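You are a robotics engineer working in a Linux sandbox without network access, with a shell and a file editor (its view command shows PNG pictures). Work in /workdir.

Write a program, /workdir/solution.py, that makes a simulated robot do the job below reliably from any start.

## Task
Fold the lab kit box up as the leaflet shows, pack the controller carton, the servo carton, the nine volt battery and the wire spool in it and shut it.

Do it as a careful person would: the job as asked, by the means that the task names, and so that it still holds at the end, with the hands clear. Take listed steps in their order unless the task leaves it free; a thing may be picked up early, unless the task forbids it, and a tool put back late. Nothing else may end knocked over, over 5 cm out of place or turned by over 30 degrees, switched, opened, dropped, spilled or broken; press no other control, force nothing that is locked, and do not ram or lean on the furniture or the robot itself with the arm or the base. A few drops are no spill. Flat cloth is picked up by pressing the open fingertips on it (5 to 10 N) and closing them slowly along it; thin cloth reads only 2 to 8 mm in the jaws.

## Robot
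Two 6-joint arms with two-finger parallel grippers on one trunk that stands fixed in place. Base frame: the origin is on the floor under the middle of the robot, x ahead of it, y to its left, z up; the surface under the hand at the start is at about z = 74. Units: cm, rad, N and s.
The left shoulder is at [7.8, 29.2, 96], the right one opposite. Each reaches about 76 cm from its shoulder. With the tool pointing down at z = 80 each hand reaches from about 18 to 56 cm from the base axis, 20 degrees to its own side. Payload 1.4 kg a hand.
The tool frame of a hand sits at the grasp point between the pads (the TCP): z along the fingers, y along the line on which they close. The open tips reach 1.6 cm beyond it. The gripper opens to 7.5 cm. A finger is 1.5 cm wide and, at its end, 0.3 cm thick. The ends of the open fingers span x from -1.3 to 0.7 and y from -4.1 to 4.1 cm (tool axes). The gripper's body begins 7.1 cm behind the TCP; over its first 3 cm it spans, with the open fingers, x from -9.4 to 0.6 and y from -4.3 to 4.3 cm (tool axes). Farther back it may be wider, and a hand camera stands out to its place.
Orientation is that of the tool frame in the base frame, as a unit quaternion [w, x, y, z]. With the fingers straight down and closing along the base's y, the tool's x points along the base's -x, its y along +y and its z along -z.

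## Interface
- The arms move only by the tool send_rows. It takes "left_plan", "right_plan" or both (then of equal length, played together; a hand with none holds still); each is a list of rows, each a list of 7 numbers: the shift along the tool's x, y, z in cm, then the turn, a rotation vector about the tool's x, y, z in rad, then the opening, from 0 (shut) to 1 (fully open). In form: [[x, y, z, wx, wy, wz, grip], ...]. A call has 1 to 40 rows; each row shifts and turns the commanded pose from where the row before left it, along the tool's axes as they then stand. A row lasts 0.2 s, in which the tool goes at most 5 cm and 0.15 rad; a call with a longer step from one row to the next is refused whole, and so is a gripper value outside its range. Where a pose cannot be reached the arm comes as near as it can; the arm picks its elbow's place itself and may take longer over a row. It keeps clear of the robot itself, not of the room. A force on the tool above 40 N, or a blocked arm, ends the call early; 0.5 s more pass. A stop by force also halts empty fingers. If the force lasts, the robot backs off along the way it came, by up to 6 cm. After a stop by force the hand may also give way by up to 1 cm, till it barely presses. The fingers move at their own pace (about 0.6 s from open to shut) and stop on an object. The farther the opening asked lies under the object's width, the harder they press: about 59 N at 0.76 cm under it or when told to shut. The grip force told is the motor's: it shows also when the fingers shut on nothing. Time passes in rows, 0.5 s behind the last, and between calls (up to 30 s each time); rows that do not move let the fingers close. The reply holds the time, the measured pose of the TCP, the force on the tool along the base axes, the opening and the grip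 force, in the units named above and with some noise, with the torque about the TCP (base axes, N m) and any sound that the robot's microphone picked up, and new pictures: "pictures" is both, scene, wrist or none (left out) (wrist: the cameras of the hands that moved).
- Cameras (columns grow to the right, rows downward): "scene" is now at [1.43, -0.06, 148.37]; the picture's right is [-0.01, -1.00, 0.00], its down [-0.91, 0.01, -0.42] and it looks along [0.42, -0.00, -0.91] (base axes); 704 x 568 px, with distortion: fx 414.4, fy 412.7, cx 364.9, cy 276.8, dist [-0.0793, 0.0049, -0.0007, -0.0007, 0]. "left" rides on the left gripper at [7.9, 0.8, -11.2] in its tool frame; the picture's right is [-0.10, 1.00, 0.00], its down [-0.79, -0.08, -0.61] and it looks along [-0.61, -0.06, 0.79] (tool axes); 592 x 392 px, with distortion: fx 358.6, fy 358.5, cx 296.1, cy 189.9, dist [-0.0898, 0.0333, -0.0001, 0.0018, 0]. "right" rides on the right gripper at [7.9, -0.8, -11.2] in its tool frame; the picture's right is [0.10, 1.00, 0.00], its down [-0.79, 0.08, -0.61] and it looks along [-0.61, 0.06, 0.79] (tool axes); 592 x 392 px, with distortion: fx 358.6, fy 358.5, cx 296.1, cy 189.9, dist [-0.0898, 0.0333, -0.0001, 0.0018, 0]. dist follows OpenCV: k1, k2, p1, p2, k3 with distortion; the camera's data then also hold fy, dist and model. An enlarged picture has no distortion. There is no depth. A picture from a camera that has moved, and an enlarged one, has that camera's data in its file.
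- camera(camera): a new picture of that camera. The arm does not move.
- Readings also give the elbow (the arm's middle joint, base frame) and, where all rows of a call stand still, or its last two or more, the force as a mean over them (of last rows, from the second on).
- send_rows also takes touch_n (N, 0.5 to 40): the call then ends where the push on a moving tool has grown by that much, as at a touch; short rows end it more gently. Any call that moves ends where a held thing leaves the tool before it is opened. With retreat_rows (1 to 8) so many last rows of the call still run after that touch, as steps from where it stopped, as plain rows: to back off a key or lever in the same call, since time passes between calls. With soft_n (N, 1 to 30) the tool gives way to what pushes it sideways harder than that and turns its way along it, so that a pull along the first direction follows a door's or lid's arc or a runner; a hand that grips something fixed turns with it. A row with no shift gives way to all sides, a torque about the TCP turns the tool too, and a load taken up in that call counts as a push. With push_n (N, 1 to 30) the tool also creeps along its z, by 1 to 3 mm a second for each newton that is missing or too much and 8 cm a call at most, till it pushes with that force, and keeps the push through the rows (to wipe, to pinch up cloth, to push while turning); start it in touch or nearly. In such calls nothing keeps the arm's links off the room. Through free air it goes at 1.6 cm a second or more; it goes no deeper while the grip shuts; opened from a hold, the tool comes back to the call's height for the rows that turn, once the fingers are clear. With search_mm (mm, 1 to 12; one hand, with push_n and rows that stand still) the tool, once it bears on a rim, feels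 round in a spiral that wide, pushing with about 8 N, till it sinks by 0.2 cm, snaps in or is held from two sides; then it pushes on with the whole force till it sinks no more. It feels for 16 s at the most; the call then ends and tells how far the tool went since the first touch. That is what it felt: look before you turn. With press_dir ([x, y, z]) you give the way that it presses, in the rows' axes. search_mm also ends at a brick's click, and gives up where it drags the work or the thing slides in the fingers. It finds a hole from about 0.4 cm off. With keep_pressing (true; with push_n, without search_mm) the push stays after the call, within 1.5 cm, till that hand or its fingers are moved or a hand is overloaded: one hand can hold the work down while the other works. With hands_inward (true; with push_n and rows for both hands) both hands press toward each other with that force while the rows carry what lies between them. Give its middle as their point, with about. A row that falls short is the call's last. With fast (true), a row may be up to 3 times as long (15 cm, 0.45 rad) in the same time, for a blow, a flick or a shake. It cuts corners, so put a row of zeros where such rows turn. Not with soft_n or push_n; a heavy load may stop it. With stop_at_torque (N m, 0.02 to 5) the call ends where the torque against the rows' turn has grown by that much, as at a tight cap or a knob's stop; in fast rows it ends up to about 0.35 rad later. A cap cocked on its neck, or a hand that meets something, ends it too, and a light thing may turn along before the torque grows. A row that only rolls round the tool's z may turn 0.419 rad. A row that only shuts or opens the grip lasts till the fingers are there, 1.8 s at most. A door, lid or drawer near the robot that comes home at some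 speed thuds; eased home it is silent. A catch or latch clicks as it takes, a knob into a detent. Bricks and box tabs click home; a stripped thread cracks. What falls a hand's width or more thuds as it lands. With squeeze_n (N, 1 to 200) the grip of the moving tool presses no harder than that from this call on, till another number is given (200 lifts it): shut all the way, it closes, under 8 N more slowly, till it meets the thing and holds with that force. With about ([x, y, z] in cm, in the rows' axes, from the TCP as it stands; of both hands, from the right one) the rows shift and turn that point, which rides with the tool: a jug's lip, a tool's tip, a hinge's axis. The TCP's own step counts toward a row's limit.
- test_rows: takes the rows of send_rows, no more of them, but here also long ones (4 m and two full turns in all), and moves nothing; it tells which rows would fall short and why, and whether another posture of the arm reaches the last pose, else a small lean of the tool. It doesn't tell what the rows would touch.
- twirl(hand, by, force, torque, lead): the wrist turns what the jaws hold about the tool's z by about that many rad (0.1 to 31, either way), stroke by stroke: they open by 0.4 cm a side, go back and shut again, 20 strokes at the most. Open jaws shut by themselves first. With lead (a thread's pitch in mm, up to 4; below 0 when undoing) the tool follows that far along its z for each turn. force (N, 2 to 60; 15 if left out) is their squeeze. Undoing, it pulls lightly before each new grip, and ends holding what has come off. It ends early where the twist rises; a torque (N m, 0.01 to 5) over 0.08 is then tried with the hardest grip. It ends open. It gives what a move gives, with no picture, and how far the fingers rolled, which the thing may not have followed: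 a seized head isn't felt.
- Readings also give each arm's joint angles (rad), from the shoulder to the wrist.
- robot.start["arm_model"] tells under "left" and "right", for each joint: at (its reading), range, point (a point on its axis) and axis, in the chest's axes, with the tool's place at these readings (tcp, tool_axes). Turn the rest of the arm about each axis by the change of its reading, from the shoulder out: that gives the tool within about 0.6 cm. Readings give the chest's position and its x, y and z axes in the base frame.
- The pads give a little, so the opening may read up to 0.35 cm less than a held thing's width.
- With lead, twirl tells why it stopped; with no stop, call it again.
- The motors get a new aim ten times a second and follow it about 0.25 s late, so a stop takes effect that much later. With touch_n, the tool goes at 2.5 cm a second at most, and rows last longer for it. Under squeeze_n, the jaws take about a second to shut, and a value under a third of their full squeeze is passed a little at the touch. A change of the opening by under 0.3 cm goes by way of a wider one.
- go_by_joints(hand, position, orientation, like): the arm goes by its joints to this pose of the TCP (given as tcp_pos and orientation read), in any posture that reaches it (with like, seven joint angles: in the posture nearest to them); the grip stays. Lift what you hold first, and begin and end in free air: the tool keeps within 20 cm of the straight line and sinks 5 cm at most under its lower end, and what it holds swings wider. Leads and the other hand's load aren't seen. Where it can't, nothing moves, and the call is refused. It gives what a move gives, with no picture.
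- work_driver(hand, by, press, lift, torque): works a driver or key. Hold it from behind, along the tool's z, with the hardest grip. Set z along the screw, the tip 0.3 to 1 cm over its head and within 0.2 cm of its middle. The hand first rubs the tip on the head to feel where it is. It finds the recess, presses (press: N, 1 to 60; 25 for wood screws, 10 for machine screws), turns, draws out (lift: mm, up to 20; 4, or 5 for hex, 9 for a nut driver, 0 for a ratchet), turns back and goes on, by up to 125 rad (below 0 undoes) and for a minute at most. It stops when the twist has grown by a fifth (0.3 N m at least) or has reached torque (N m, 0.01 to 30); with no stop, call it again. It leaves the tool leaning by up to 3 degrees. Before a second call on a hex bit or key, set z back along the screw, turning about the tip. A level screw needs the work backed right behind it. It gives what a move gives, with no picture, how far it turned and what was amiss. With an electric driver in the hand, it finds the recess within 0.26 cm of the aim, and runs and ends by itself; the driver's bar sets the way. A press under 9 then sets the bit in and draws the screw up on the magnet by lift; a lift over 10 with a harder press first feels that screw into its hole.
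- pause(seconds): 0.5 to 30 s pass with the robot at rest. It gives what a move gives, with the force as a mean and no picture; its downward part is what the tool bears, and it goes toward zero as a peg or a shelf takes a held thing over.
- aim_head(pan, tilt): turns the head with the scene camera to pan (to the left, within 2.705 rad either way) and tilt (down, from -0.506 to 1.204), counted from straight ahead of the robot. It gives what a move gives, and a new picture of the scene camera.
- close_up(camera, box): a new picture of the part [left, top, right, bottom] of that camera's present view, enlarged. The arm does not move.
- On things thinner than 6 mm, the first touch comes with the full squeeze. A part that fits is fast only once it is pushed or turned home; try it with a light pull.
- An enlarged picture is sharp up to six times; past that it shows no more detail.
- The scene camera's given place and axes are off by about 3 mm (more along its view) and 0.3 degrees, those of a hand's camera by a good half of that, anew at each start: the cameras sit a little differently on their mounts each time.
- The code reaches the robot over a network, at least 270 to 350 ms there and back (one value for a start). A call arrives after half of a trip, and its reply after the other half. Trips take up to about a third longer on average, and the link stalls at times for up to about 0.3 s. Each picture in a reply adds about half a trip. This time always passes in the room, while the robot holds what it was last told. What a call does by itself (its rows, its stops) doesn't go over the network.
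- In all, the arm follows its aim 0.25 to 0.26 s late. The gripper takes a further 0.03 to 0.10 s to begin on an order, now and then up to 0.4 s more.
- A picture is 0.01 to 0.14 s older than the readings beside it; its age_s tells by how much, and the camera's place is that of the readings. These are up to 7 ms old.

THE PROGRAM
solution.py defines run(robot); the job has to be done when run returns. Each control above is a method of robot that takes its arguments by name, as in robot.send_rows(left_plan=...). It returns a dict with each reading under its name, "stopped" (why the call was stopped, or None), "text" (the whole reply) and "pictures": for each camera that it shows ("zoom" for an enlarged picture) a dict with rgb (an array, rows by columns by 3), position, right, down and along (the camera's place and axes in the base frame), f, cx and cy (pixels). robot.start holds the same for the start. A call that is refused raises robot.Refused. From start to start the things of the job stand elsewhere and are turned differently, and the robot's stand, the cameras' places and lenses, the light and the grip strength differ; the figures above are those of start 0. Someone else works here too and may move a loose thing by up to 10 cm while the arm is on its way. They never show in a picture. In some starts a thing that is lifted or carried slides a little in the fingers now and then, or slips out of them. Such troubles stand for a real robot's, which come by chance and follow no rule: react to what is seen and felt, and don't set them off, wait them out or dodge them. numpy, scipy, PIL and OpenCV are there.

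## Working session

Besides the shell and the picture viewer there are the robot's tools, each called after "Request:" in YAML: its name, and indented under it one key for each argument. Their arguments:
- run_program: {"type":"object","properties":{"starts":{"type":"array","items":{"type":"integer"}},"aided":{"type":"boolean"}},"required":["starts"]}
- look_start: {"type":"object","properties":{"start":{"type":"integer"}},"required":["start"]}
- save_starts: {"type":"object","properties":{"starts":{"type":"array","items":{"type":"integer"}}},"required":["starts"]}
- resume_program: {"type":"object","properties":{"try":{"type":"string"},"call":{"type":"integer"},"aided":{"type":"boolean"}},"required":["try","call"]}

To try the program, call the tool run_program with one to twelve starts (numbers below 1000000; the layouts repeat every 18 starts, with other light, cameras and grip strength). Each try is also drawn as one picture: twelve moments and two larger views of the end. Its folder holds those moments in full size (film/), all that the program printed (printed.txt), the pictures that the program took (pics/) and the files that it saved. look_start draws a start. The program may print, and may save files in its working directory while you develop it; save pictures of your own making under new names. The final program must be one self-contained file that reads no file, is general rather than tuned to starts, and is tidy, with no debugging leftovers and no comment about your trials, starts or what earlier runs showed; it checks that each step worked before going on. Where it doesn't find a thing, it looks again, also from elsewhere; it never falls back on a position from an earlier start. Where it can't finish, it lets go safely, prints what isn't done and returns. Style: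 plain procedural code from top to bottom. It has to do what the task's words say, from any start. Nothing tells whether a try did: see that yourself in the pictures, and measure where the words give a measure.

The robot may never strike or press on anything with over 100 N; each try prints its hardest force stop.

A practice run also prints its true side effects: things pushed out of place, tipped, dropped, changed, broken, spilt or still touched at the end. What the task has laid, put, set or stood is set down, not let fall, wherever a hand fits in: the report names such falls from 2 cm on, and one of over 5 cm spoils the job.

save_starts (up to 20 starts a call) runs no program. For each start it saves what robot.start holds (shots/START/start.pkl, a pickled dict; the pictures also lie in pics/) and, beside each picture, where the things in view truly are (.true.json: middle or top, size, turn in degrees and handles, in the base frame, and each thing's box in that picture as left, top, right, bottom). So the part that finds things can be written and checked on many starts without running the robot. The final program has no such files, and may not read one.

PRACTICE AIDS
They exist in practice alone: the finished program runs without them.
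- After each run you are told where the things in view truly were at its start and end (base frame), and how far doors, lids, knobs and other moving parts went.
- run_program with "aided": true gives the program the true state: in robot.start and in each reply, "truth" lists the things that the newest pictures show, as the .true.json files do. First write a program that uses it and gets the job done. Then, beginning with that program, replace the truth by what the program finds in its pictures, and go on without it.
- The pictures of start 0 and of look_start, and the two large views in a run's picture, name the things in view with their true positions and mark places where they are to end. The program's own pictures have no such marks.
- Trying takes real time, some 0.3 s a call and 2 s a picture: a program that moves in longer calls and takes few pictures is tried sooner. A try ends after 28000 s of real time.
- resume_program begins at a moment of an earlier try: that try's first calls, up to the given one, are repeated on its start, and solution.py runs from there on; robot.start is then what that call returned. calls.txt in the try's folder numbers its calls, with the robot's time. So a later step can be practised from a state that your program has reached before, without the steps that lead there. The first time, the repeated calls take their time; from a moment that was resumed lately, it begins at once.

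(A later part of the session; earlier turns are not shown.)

```bash
cd /workdir; ls dev; cat dev/mk.sh; wc -l dev/p?.py; cat dev/p1.py
```

```text
cal0.py
coll.py
dry.py
kin.py
lib2.py
log.txt
mk.sh
mont.py
old
p1.py
p2.py
p3.py
p4.py
p5.py
p6.py
pc.py
pl.py
res.sh
st2.py
st4.py
t1.py
t10.py
t11.py
t12.py
t13.py
t2.py
t3.py
t4.py
t5.py
t6.py
t7.py
t8.py
t9.py
tv.py
vis0.py
#!/bin/bash
cd /workdir/dev; cat p1.py p2.py p3.py p4.py p5.py p6.py > /tmp/clean.py; cat /tmp/clean.py "$@" > ../solution.py; python3 -m py_compile ../solution.py; wc -l ../solution.py; date
  379 dev/p1.py
  224 dev/p2.py
   92 dev/p3.py
  103 dev/p4.py
  333 dev/p5.py
  377 dev/p6.py
   42 dev/pc.py
   37 dev/pl.py
 1587 total
"""Fold the lab kit box as its leaflet shows, pack the four things in it and shut it.

Units are cm, N and degrees; joint angles are in rad. The box's own frame has its origin under
the middle of the floor, u toward the right side wall, v toward the lid and z up.
"""
import re
from itertools import product
from types import SimpleNamespace

import cv2
import numpy as np
from scipy.optimize import least_squares
from scipy.spatial.transform import Rotation

TABLE = 74.0
CARD = 0.28
U, V, UP = np.eye(3)
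SIDE = {"left": 1, "right": -1}
OTHER = {"left": "right", "right": "left"}

# Where the box is brought (x, y, yaw) so that the arms can reach what is to be folded.
FOR_SIDES = (40, 0, -90)
FOR_FRONT = (37, 4, -180)
FOR_WING = {"left": (42, 10, -200), "right": (44, 10, -190)}
FOR_FLAP = (39, 7, -182)
FOR_SHUTTING = (39, 4, -186)

link = SimpleNamespace(robot=None, reply=None, scene=None, held=None, clicks=0)
arms = {}       # for each hand: its command, its last waypoint, its grip and its calibration
box = {}        # the box's pose and the angle of each of its folds, as last seen
things = {}     # for each thing to pack: x, y and yaw, as last seen
mounts = {}     # for each camera: how it sits off its given place


class Setback(Exception):
    """A step went amiss; the hands are to be cleared and the box looked at anew."""


# ---------------------------------------------------------------- geometry

def spin(axis, rad):
    x, y, z = axis
    c, s = np.cos(rad), np.sin(rad)
    k = 1 - c
    return np.array([[c + x * x * k, x * y * k - z * s, x * z * k + y * s],
                     [x * y * k + z * s, c + y * y * k, y * z * k - x * s],
                     [x * z * k - y * s, y * z * k + x * s, c + z * z * k]])


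def turn(axis, degrees):
    return spin(axis, np.radians(degrees))


def heading(degrees):
    return np.array([np.cos(np.radians(degrees)), np.sin(np.radians(degrees)), 0])


def lean(toward, degrees):
    """The turn that leans a hand's body toward a level direction."""
    return turn(np.cross(UP, toward) / np.linalg.norm(toward), degrees)


def tool_axes(fingers, camera):
    """Tool axes with the fingers along one direction and the camera toward the other."""
    return np.c_[camera, np.cross(fingers, camera), fingers]


def upright(azimuth):
    return tool_axes(-UP, heading(azimuth))


def rigid(R, p):
    return np.r_[np.c_[R, p], [[0, 0, 0, 1]]]


def moved(T, points):
    return np.asarray(points) @ T[:3, :3].T + T[:3, 3]


def wrap(degrees):
    return (degrees + 180) % 360 - 180


def box_frame(model):
    R = Rotation.from_euler("ZYX", [model["yaw"], model["pitch"], model["roll"]], degrees=True)
    return rigid(R.as_matrix(), [model["x"], model["y"], model["z"]])


# ---------------------------------------------------------------- the arms

LIMITS = np.array([[-2.58, 3.02], [-1.536, 2.06], [0.035, 3.054],
                   [-1.536, 1.536], [0.035, 3.107], [-2.06, 2.06]])
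PIVOTS = [0, 1, 2, 3, 4, 4]
WRIST_TO_TCP = np.array([4.4, 0, 16.63])
FLIP = np.diag([-1.0, 1, -1])
TIP = (0, 0, 1.6)
TCP = (0, 0, 0)

# The joints are soft: to press with a force, the command has to lie beyond the place wanted.
STIFFNESS = np.array([80, 80, 80, 10, 10, 10])            # N m / rad
FLEX = np.array([1, 0.6, 0.6, 9, 9, 9]) * 1e-3            # rad / N m, unseen by the motors
FRICTION = np.array([5, 12, 8.5, 9, 7, 6]) * 1e-3         # rad by which a joint trails
PLAY = np.array([2.5, 0, 0, 0, 0, 0]) * 1e-3              # rad by which a link trails its motor
SAG = np.array([0, 0, 3.5, 0, 0, 0]) * 1e-3

# Balls that cover a hand (tool axes, radius), and the room the robot keeps round each ball.
HAND_BALLS = np.array([[0, 0, 1, 0.7], [-1, 0, -1.5, 1.4], [-2.5, 0, -4.5, 2.6],
                       [-1, 2.7, -8.6, 1.6], [-1, -2.7, -8.6, 1.6], [-7.8, 2.7, -8.6, 1.6],
                       [-7.8, -2.7, -8.6, 1.6], [-4.4, 0, -10, 4.2], [-4.4, 0, -16.6, 4.2],
                       [3, 0, -11, 2.5], [8.5, 0, -12, 3]])
BALL_ROOM = np.array([2.8, 4.3, 4.5, 3.4, 3.4, 4, 4, 2.4, 0, 0, 0, 1.6, 2.6, 0.6, 2.5, 2.5])


def forward(hand, q):
    """The arm's points from its foot to the TCP, the tool's axes and the joints' axes."""
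    s = SIDE[hand]
    foot = np.array([6, 30.0 * s, 96])
    R = spin(-s * UP, q[0])
    across = R[:, 1]
    shoulder = foot + 2 * R[:, 0]
    R = R @ spin(V, q[1])
    elbow = shoulder + 26.4 * R[:, 2]
    R = R @ spin(V, q[2] - np.pi / 2)
    forearm = elbow + R @ [24.5, 0, 6]
    R = R @ spin(V, q[3] - np.pi / 2)
    wrist = forearm - 7.4 * R[:, 2]
    swivel = s * R[:, 0]
    R = R @ spin(s * U, q[4] - np.pi / 2)
    roll = s * R[:, 2]
    R = R @ spin(s * UP, q[5]) @ FLIP
    points = np.array([foot, shoulder, elbow, forearm, wrist, wrist + R @ WRIST_TO_TCP])
    return points, R, np.array([-s * UP, across, across, across, swivel, roll])


def inverse(hand, p, R):
    """Joint angles for a pose of the TCP."""
    s = SIDE[hand]
    w = p - R @ WRIST_TO_TCP - [6, 30 * s, 96]
    yaw = np.arctan2(w[1], w[0])
    M = spin(UP, -yaw) @ R @ FLIP
    pitch = np.arctan2(M[0, 2], M[2, 2])
    out = np.hypot(w[0], w[1]) - 2 + 7.4 * np.sin(pitch)
    high = w[2] + 7.4 * np.cos(pitch)
    upper, lower = 26.4, np.hypot(24.5, 6)
    stretch = (out ** 2 + high ** 2 - upper ** 2 - lower ** 2) / (2 * upper * lower)
    bend = np.arccos(np.clip(stretch, -1, 1))
    shoulder = np.arctan2(out, high) - np.arctan2(lower * np.sin(bend), upper + lower * np.cos(bend))
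    elbow = bend - np.arctan2(24.5, 6) + np.pi / 2
    return np.array([-s * yaw, shoulder, elbow, pitch - shoulder - elbow + np.pi,
                     np.pi / 2 - s * np.arcsin(np.clip(M[1, 2], -1, 1)), s * np.arctan2(M[1, 0], M[1, 1])])


def leeway(q):
    """How far the joints stay from their limits, and the elbow from being straight."""
    return min((q - LIMITS[:, 0]).min(), (LIMITS[:, 1] - q).min(), q[2] - 0.45)


def tool_frame(hand, q):
    """The tool's pose as the motors tell it."""
    points, R, _ = forward(hand, q)
    return rigid(R, points[-1])


def droop(hand, q):
    """How far the joints give under the hand's own weight."""
    points, R, axes = forward(hand, q)
    return FLEX * (np.cross(points[4] + R @ (1, 0, 6) - points[PIVOTS], -0.09 * UP) * axes).sum(axis=1)


def true_frame(hand, q):
    """The tool's true pose when the motors read q."""
    return arms[hand].footing @ tool_frame(hand, q + arms[hand].offset + droop(hand, q))


def joints_for(hand, p, R):
    """What the motors read when the tool truly has this pose."""
    turned, shifted = arms[hand].footing[:3, :3], arms[hand].footing[:3, 3]
    q = inverse(hand, (p - shifted) @ turned, turned.T @ R) - arms[hand].offset
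    return q - droop(hand, q)


def torques(hand, q, p, force):
    points, _, axes = forward(hand, q)
    return (np.cross(p - points[PIVOTS], force) * axes).sum(axis=1) / 100


def balls(hand, q):
    points, R, _ = forward(hand, q)
    forearm = np.linspace(points[3], points[2], 5)
    return np.r_[np.c_[points[-1] + HAND_BALLS[:, :3] @ R.T, HAND_BALLS[:, 3]], np.c_[forearm, [4.2] * 5]]


def body_gap(b):
    """Clearance of an arm's balls from the robot's base plate and shoulders."""
    x, y, z, r = b.T
    plate = np.hypot(np.maximum(x - 15.1, 0), np.maximum(z - 85.2, 0))
    shoulder = np.hypot(np.hypot(x - 7, abs(y) - 30), np.maximum(z - 98, 0)) - 3.9
    return min((plate - r - BALL_ROOM).min(), (shoulder - r - BALL_ROOM)[:len(HAND_BALLS)].min())


def arm_gap(a, b):
    return (np.linalg.norm(a[:, None, :3] - b[:, :3], axis=2) - a[:, None, 3] - b[:, 3]).min()


def waypoint(p, R, at=TIP, force=(0, 0, 0), grip=None, step=2.5, swing=False):
    """The tool's point `at` is to be at p and to press with `force`.

    It goes there by `step` cm a row, in a straight line or, with `swing`, joint by joint.
    """
    return SimpleNamespace(p=np.array(p, float), R=R, at=np.array(at, float),
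                           force=np.array(force, float), grip=grip, step=step, swing=swing)


def on_box(p, R, at=TIP, force=(0, 0, 0), **how):
    """A waypoint given in the box's frame."""
    T = box_frame(box)
    return waypoint(moved(T, p), T[:3, :3] @ R, at, T[:3, :3] @ force, **how)


def varied(w, **changes):
    return SimpleNamespace(**{**vars(w), **changes})


def raised(w, height, **changes):
    return varied(w, p=w.p + height * UP, force=np.zeros(3), **changes)


def joints_at(hand, w):
    return joints_for(hand, w.p - w.R @ w.at, w.R)


def ease(hand, w):
    """How well the arm can take a waypoint (0: barely, 1: well), and its balls as read and as commanded."""
    q = joints_at(hand, w)
    if leeway(q) < 0:
        return leeway(q) - 1, None
    command = q + torques(hand, q, w.p, w.force) * (1 / STIFFNESS + FLEX)
    b, commanded = balls(hand, q), balls(hand, command)
    strain = np.linalg.norm(commanded[0] - b[0])
    over_table = (b[2:, 2] - b[2:, 3]).min() - TABLE
    score = min(leeway(q) / 0.12, leeway(command) / 0.12, body_gap(b) / 1.5, (14.5 - strain) / 2, over_table - 1.5)
    return score, np.stack([b, commanded])


# ---------------------------------------------------------------- moving

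def read_pose(hand):
    R = Rotation.from_quat(link.reply[hand + "_orientation"], scalar_first=True)
    return np.array(link.reply[hand + "_tcp_pos"], float), R.as_matrix()


def read_joints(hand):
    return inverse(hand, *read_pose(hand))


def finger_gap(hand):
    return link.reply[hand + "_finger_gap"]


def take_stock(hand):
    """Go on from where the arm is read to be."""
    arm = arms[hand]
    T = true_frame(hand, read_joints(hand))
    arm.command = read_pose(hand)
    arm.last = waypoint(T[:3, 3], T[:3, :3], TCP)
    arm.drift = np.zeros(6)


def pose_between(hand, a, b, f):
    """The place of b's tool point and the tool's axes, a fraction f of the way from a to b."""
    start = a.p + a.R @ (b.at - a.at)
    straight = start + f * (b.p - start)
    if not b.swing:
        return straight, a.R @ Rotation.from_rotvec(f * Rotation.from_matrix(a.R.T @ b.R).as_rotvec()).as_matrix()
    T = true_frame(hand, (1 - f) * joints_at(hand, a) + f * joints_at(hand, b))
    p = moved(T, b.at)
    return np.r_[p[:2], max(p[2], straight[2])], T[:3, :3]


def rows_needed(hand, a, b):
    parts = 8 if b.swing else 1
    poses = [pose_between(hand, a, b, f) for f in np.linspace(0, 1, parts + 1)]
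    pace = max(max(np.linalg.norm(q - p) / b.step, Rotation.from_matrix(R.T @ S).magnitude() / 0.13)
               for (p, R), (q, S) in zip(poses, poses[1:]))
    return int(max(1, np.ceil(max(parts * pace, np.linalg.norm(b.force - a.force) / 4) - 1e-6)))


def loaded_joints(hand, p, R, at, force):
    """Where the motors stand when the tool truly has this pose and force, and their torques."""
    q = joints_for(hand, p - R @ at, R)
    load = torques(hand, q, p, force)
    return q + FLEX * load, load


def rows_to(hand, b, count):
    """Rows from the hand's last waypoint to b, with allowance for load and friction."""
    arm = arms[hand]
    a = arm.last
    arm.grip = arm.grip if b.grip is None else b.grip
    before = loaded_joints(hand, a.p, a.R, a.at, a.force)[0]
    rows = []
    for f in np.arange(1, count + 1) / count:
        q, load = loaded_joints(hand, *pose_between(hand, a, b, f), b.at, a.force + f * (b.force - a.force))
        arm.drift = np.clip(arm.drift + (q - before) / 0.002, -1, 1)
        before = q
        q = q + (FRICTION + PLAY) * arm.drift - SAG + load / STIFFNESS
        points, goal, _ = forward(hand, np.clip(q, LIMITS[:, 0] + 0.01, LIMITS[:, 1] - 0.01))
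        p, R = arm.command
        shift = R.T @ (points[-1] - p)
        twist = Rotation.from_matrix(R.T @ goal).as_rotvec()
        scale = 1 / max(1, np.linalg.norm(twist) / 0.149, np.linalg.norm(shift) / 4.95)
        arm.command = p + R @ shift * scale, R @ Rotation.from_rotvec(twist * scale).as_matrix()
        rows.append([*(shift * scale).tolist(), *(twist * scale).tolist(), float(arm.grip)])
    arm.last = b
    return rows


def move(paths, hold=0, tries=5, **options):
    """Take the hands in step through their lists of waypoints, then stand for `hold` rows."""
    kept = {hand: [varied(arms[hand].last, step=1, swing=False)] for hand in SIDE}
    legs = max(len(path) for path in paths.values())
    paths = {hand: path + path[-1:] * (legs - len(path)) for hand, path in paths.items()}
    rows = {hand: [] for hand in paths}
    leg_of_row = []
    for leg in range(legs):
        count = max(rows_needed(hand, arms[hand].last, path[leg]) for hand, path in paths.items())
        leg_of_row += [leg] * count
        for hand, path in paths.items():
            rows[hand] += rows_to(hand, path[leg], count)
    leg_of_row += [legs - 1] * hold
    for hand in paths:
        rows[hand] += [[0, 0, 0, 0, 0, 0, float(arms[hand].grip)]] * hold

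    for first in range(0, len(leg_of_row), 40):
        plans = {hand + "_plan": rows[hand][first:first + 40] for hand in paths}
        link.reply = link.robot.send_rows(**plans, **options)
        text = link.reply["text"]
        link.clicks += text.count("click")
        if "out of reach" in text:
            raise Setback("an arm could not reach its place")
        if link.held and finger_gap(link.held[0]) < 1.5:
            raise Setback(f"the {link.held[1]} slipped out")
        if "now the measured one" in text:
            if tries == 0:
                raise Setback("an arm was stopped again and again")
            for hand in SIDE:
                take_stock(hand)
            row = re.search(r"in row (\d+)", text)
            leg = leg_of_row[min(first + (int(row.group(1)) - 1 if row else 0), len(leg_of_row) - 1)]
            rest = {hand: [varied(w, step=0.8 * w.step) for w in path[leg:]] for hand, path in paths.items()}
            return move({**kept, **rest}, hold, tries - 1, **options)


def resting(hand):
    """Beside the work and out of the scene camera's view of it."""
    return waypoint((26, 44 * SIDE[hand], 96), upright(180), step=4.5, swing=True)


def rest(*hands):
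    hands = [hand for hand in hands or SIDE if np.linalg.norm(arms[hand].last.p - resting(hand).p) > 0.1]
    if hands:
        move({hand: [resting(hand)] for hand in hands})


def anchor(hand):
    """Go to rest by an absolute command, so that the commanded pose is known exactly."""
    w = resting(hand)
    p = w.p - w.R @ w.at
    try:
        link.reply = link.robot.go_by_joints(
            hand=hand, position=p.tolist(),
            orientation=Rotation.from_matrix(w.R).as_quat(scalar_first=True).tolist(),
            like=np.insert(inverse(hand, p, w.R), 2, 0).tolist())
    except link.robot.Refused:
        take_stock(hand)
        rest(hand)
        return
    take_stock(hand)
    arms[hand].command = p, w.R
```

```bash
cd /workdir; cat dev/p2.py dev/p3.py
```

```text
# ---------------------------------------------------------------- the box's shape

def mirrored(points, s):
    return [(s * u, v) for u, v in points]


def whole(points):
    return points + mirrored(points, -1)


def blank_panels():
    """For each panel: the one it hangs on, a point of its crease, the way it extends, its corners."""
    panels = {
        "floor": (None, (0, 0), V, whole([(9.65, -7.65), (9.65, 7.65)])),
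        "front": ("floor", (0, -7.65), -V, whole([(9.72, -7.65), (9.72, -12.97)])),
        "rim": ("front", (0, -12.97), -V, whole([(9.6, -12.97), (9.4, -13.64)])),
        "inner": ("rim", (0, -13.64), -V, whole([(9.38, -13.64), (9.1, -18.8)])),
        "back": ("floor", (0, 7.65), V, whole([(9.72, 7.65), (9.72, 12.97)])),
        "lid": ("back", (0, 12.97), V, whole([(9.3, 12.97), (9.2, 27.29)])),
        "flap": ("lid", (0, 27.29), V, whole([(8.7, 27.29), (7.59, 31.92)])),
    }
    ear = [(10, 7.31), (14.8, 7.31), (14.8, 11.5), (13.85, 13.38), (10, 13.38)]
    wing = [(9.19, 26.8), (13.74, 25), (13.74, 18.55), (12.9, 16.9), (11.85, 15.3), (10.9, 14.3), (9.19, 13.6)]
    for name, s in (("left", -1), ("right", 1)):
        side = name + " side"
        panels[side] = ("floor", (9.65 * s, 0), s * U, mirrored(product((9.65, 14.97), (-7.45, 7.45)), s))
        panels[name + " back ear"] = (side, (0, 7.31), V, mirrored(ear, s))
        panels[name + " front ear"] = (side, (0, -7.31), -V, mirrored([(u, -v) for u, v in ear], s))
        panels[name + " wing"] = ("lid", (9.19 * s, 0), s * U, mirrored(wing, s))
        panels[name + " tab"] = ("inner", (0, -18.8), -V, mirrored(product((3.6, 7.1), (-18.8, -19.13)), s))
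    return panels


PANELS = blank_panels()
POSE = ("x", "y", "yaw")


def panel_frames(model):
    """For each panel, the motion from the flat blank's coordinates to the base frame."""
    frames = {}
    for name, (parent, crease, way, _) in PANELS.items():
        R = turn(np.cross(way, UP), model.get(name, 0))
        pivot = np.r_[crease, CARD / 2]
        frames[name] = (frames[parent] if parent else box_frame(model)) @ rigid(R, pivot - R @ pivot)
    return frames


def slab(corners, height):
    return np.array([(u, v, z) for u, v in corners for z in (0, height)])


def box_parts(model):
    return [moved(T, slab(PANELS[name][3], CARD)) for name, T in panel_frames(model).items()]


# ---------------------------------------------------------------- pictures

def twist(x):
    return rigid(Rotation.from_rotvec(x[3:]).as_matrix(), x[:3])


def as_view(picture, camera):
    """A picture without distortion, with the camera's pose as told and as calibrated."""
    K = np.array([[picture["f"], 0, picture["cx"]], [0, picture.get("fy", picture["f"]), picture["cy"]], [0, 0, 1]])
    rgb = np.asarray(picture["rgb"])
    if "dist" in picture:
        rgb = cv2.undistort(rgb, K, np.array(picture["dist"], float))
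    axes = Rotation.from_matrix(np.c_[picture["right"], picture["down"], picture["along"]])
    view = SimpleNamespace(rgb=rgb, K=K, camera=camera, told=rigid(axes.as_matrix(), picture["position"]))
    if camera in SIDE:
        view.q = read_joints(camera) - PLAY * arms[camera].drift
        view.told = np.linalg.inv(tool_frame(camera, read_joints(camera))) @ view.told
    view.pose = camera_pose(view)
    return view


def camera_pose(view):
    pose = view.told @ twist(mounts[view.camera])
    return true_frame(view.camera, view.q) @ pose if view.camera in SIDE else pose


def shoot(camera):
    return as_view(link.robot.camera(camera=camera)["pictures"][camera], camera)


def project(view, points):
    seen = (np.asarray(points) - view.pose[:3, 3]) @ view.pose[:3, :3] @ view.K.T
    return seen[..., :2] / np.maximum(seen[..., 2:], 1)


def on_level(view, pixel, z):
    ray = view.pose[:3, :3] @ np.linalg.solve(view.K, np.r_[pixel, 1])
    return view.pose[:3, 3] + ray * (z - view.pose[2, 3]) / ray[2]


def close_up(points, margin):
    """An enlarged scene picture of these points and a margin (pixels) round them."""
    pixels = project(link.scene, points)
    limit = link.scene.rgb.shape[1::-1]
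    corners = np.r_[np.clip(pixels.min(axis=0) - margin, 0, np.subtract(limit, 40)),
                    np.clip(pixels.max(axis=0) + margin, 40, limit)]
    reply = link.robot.close_up(camera="scene", box=corners.astype(int).tolist())
    return as_view(reply["pictures"]["zoom"], "scene")


def from_above(view, image, middle, half, cell, z):
    """The image laid out on the level z: rows run along x, columns along y."""
    steps = np.arange(-half, half + cell / 2, cell)
    x, y = np.meshgrid(middle[0] + steps, middle[1] + steps, indexing="ij")
    pixels = project(view, np.dstack([x, y, np.full_like(x, z)])).astype(np.float32)
    return cv2.remap(image, pixels[..., 0], pixels[..., 1], cv2.INTER_LINEAR)


def colours(view):
    """Logs of the picture's red, green and blue, counted from the pale table's."""
    logs = np.log(cv2.GaussianBlur(view.rgb.astype(np.float32), (0, 0), 0.8) + 3)
    sample = logs[::4, ::4].reshape(-1, 3)
    warmth = sample[:, 0] - sample[:, 2]
    lit = sample[:, 1] > np.percentile(sample[:, 1], 90) - 0.45
    pale = lit & (warmth < np.percentile(warmth[lit], 15) + 0.2)
    return logs - np.median(sample[pale], axis=0)


def grown(mask, pixels):
    return cv2.dilate(mask.astype(np.uint8), np.ones((2 * pixels + 1,) * 2)) > 0


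def card_map(view):
    """How much each pixel is card (0 to 1), and whether the picture can tell there."""
    logs = colours(view)
    warmth = logs[..., 0] - logs[..., 2]
    brown = (warmth > 0.25) & (logs[..., 1] > -1)
    card = np.clip((warmth / np.median(warmth[brown] if brown.any() else 0.5) - 0.15) / 0.45, 0, 1)
    dark = (logs[..., 1] < -0.6) & (card < 0.7) | (logs[..., 1] < -1.4) | (logs[..., 0] - logs[..., 1] < -0.3)
    hidden = grown(~grown(~dark, 2), 4)
    if view.camera == "scene":
        cover = np.zeros(card.shape, np.uint8)
        for hand in SIDE:
            for *centre, radius in balls(hand, read_joints(hand))[7:]:
                size = view.K[0, 0] * (radius + 0.5) / np.linalg.norm(centre - view.pose[:3, 3])
                cv2.circle(cover, np.clip(project(view, centre), -1e4, 1e4).astype(int).tolist(), int(size), 1, -1)
        hidden |= cover > 0
    return card, (~hidden).astype(np.float32)


def outline_image(view, parts, shrink=1):
    """How much of each pixel, in a picture shrunk so many times, the convex parts cover."""
    height, width = np.array(view.rgb.shape[:2]) // shrink
    canvas = np.zeros((4 * height, 4 * width), np.uint8)
    for part in parts:
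        corners = ((project(view, part) + 0.5) * 4 / shrink - 0.5) * 8
        cv2.fillConvexPoly(canvas, cv2.convexHull(np.clip(corners, -2e5, 2e5).astype(np.int32)), 255, shift=3)
    return cv2.resize(canvas, (width, height), interpolation=cv2.INTER_AREA).astype(np.float32) / 255


# ---------------------------------------------------------------- finding the box

def find_box(view, model):
    """The model moved to where it best covers the card, of all places and turns on the table."""
    card, known = card_map(view)
    middle, half, cell = np.array([45, 0]), 70, 0.5
    table = from_above(view, (2 * card - 1) * known, middle, half, cell, TABLE)
    eye = view.pose[:3, 3]
    tries = []
    for yaw in range(-180, 180, 5):
        shape = np.zeros((141, 141), np.float32)
        for part in box_parts({**model, "yaw": yaw}):
            cast = eye + (part - eye) * (TABLE - eye[2]) / (part[:, 2:] - eye[2]) - (model["x"], model["y"], 0)
            cv2.fillConvexPoly(shape, cv2.convexHull(np.round(cast[:, 1::-1] / cell + 70).astype(np.int32)), 1)
        _, score, _, place = cv2.minMaxLoc(cv2.matchTemplate(table, shape / shape.sum(), cv2.TM_CCORR))
        tries.append((score, *(middle - half + cell * (np.array(place[::-1]) + 70)), yaw))
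    score, *pose = max(tries)
    return {**model, **dict(zip(POSE, pose))} if score > 0.4 else None


def fit_box(view, guess, free, scanned=()):
    """Adjust the free numbers of the model till its outline covers the card in the view.

    The angles named in `scanned` are first tried over their whole range. Returns the model,
    the share of it that is not borne out, and how firmly the view fixes each free number.
    """
    size = np.array(view.rgb.shape[1::-1]) // 2
    card, known = (cv2.resize(m[:2 * size[1], :2 * size[0]], size, interpolation=cv2.INTER_AREA)
                   for m in card_map(view))
    model = dict(guess)
    unit = np.array([0.1 if name in ("x", "y", "z") else 1.0 if name in PANELS else 0.4 for name in free])

    def misfit(changes, blur=0):
        wrong = (outline_image(view, box_parts({**model, **changes}), 2) - card) * known
        return cv2.GaussianBlur(wrong, (0, 0), blur).ravel() if blur else wrong

    for blur in (12, 12, 12, 6, 6, 6, 3, 3, 1.5, 1.5, 1, 1):
        if blur == 6 or blur == 3:
            for name in scanned:
                model[name] = min(guess[name] + np.arange(-120, 61, 8), key=lambda angle: (
                    abs(misfit({name: angle})).sum() + 1.5 * abs(angle - guess[name])))
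        steps = unit * max(1, blur / 2)
        J = np.stack([misfit({name: model[name] + h}, blur) - misfit({name: model[name] - h}, blur)
                      for name, h in zip(free, steps)], axis=1) / (2 * steps)
        firmness = J.T @ J
        pull = np.diag([0.01 * (name in PANELS) + 1e-3 for name in free]) / blur
        for name, change in zip(free, np.linalg.solve(firmness + pull, J.T @ misfit({}, blur))):
            model[name] -= change
    shape = outline_image(view, box_parts(model), 2) * known
    rim = cv2.dilate(shape, np.ones((13, 13)))
    return model, (abs(misfit({})) * rim).sum() / max(shape.sum(), 1), firmness


def look(*folds):
    """See anew where the box lies and how these folds stand."""
    model, misfit, _ = fit_box(close_up(np.concatenate(box_parts(box)), 40), box, POSE + folds, folds)
    if misfit > 0.08:
        raise Setback("the box does not look as it should")
    box.update(model)


def check_box_unmoved():
    before = box_frame(box)
    look()
    corners = slab(PANELS["floor"][3], 0)
    if np.linalg.norm(moved(box_frame(box), corners) - moved(before, corners), axis=1).max() > 1:
        raise Setback("the box has moved")


# ---------------------------------------------------------------- calibration

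PLACING = POSE + ("z", "pitch", "roll")


def viewpoints(hand, count=7):
    """Poses from which the hand's camera sees the blank, as unlike each other as may be."""
    middle = moved(box_frame(box), (0, 4, 0))
    found = []
    for azimuth, toward, tilt in product(range(0, 360, 20), range(0, 360, 45), (15, 35)):
        R = lean(heading(toward), tilt) @ upright(azimuth)
        sight = R @ (-0.53, 0, 0.85)
        w = waypoint(middle - 33 * sight - R @ (7.9, 0, -11.2), R, TCP, grip=1, step=4.5, swing=True)
        score, b = ease(hand, w)
        if score > 0.8 and sight[2] < -0.7 and w.p[2] > TABLE + 10 and w.p[1] * SIDE[hand] > -12:
            x, y, _, r = b[0].T
            if np.all((x + r < 50) | (y < 12)):
                found.append((joints_at(hand, w), w))
    chosen = [min(found, key=lambda view: view[0][5])]
    while len(chosen) < count:
        chosen.append(max(found, key=lambda view: min(
            np.linalg.norm((view[0] - q) * (2, 2, 2, 2, 2, 1)) for q, _ in chosen)))
    return [w for _, w in sorted(chosen, key=lambda view: view[0][5])]


def set_calibration(hand, x):
    """Joint offsets, the camera's mount, and the arm's shift and tilt about the middle of its reach."""
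    middle = np.array([42, 26 * SIDE[hand], 86])
    q = inverse(hand, middle, upright(180))
    arms[hand].offset, mounts[hand] = x[:6], x[6:12]
    arms[hand].footing = (rigid(np.eye(3), middle) @ twist(np.r_[x[12:], 0])
                          @ rigid(np.eye(3), -tool_frame(hand, q + x[:6])[:3, 3]))


def reconcile(sights):
    """Calibrate arms and cameras so that all sights of the blank agree."""
    hand_spread = [0.01, 0.01, 0.015, 0.04, 0.035, 0.04] + [0.17] * 3 + [0.003] * 3 + [0.3] * 3 + [0.006, 0.02]
    spread = np.array(2 * hand_spread + [0.3, 0.3, 0.45] + [0.005] * 3 + [100] * 3)
    floor = np.diag([0.05, 0.05, 0.1, 0.05, 0.1, 0.1]) ** 2
    weights = [np.linalg.cholesky(np.linalg.inv(np.linalg.inv(firmness) / 16 + floor)).T for *_, firmness in sights]

    def apply(x):
        left, right, mounts["scene"], shift = np.split(x * spread, [17, 34, 40])
        set_calibration("left", left)
        set_calibration("right", right)
        return {**box, **{name: box[name] + change for name, change in zip(POSE, shift)}}

    def disagreement(x):
        blank = box_frame(apply(x))
        errors = []
        for (view, seen, _), weight in zip(sights, weights):
            T = view.pose @ np.linalg.inv(camera_pose(view)) @ blank
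            yaw, pitch, roll = Rotation.from_matrix(T[:3, :3]).as_euler("ZYX", degrees=True)
            errors.append(weight @ wrap(np.r_[T[:2, 3], yaw, T[2, 3], pitch, roll] - [seen[name] for name in PLACING]))
        return np.array(errors)

    x, trust = np.zeros(len(spread)), np.ones((len(sights), 1))
    for _ in range(5):
        errors = disagreement(x)
        J = np.stack([((disagreement(x + 1e-4 * e) - errors) * trust).ravel() / 1e-4 for e in np.eye(len(x))], axis=1)
        x -= np.linalg.solve(J.T @ J + np.eye(len(x)), J.T @ (errors * trust).ravel() + x)
        trust = 1 / np.hypot(1, np.linalg.norm(disagreement(x), axis=1, keepdims=True) / 5)
    box.update(apply(x))
    return trust.ravel()


def calibrate():
    """Find the blank, and look at it with every camera."""
    for pan, tilt in ((0, 1.1), (0.4, 0.9), (-0.4, 0.9)):
        link.reply = link.robot.aim_head(pan=pan, tilt=tilt)
        link.scene = as_view(link.reply["pictures"]["scene"], "scene")
        found = find_box(link.scene, box)
        if found:
            break
    else:
        raise Setback("the blank was not found")
    box.update(found)
    look()
    views = [close_up(np.concatenate(box_parts(box)), 25)]
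    for hand in SIDE:
        for w in viewpoints(hand):
            move({hand: [w]}, hold=1)
            views.append(shoot(hand))
        rest(hand)
    check_box_unmoved()
    sights = [(view, *fit_box(view, box, PLACING)[::2]) for view in views]
    agreeing = [view.camera for view, trust in zip(views, reconcile(sights)) if trust > 0.6]
    link.scene = shoot("scene")
    if min(agreeing.count(hand) for hand in SIDE) < 4:
        raise Setback("the cameras do not agree")
```

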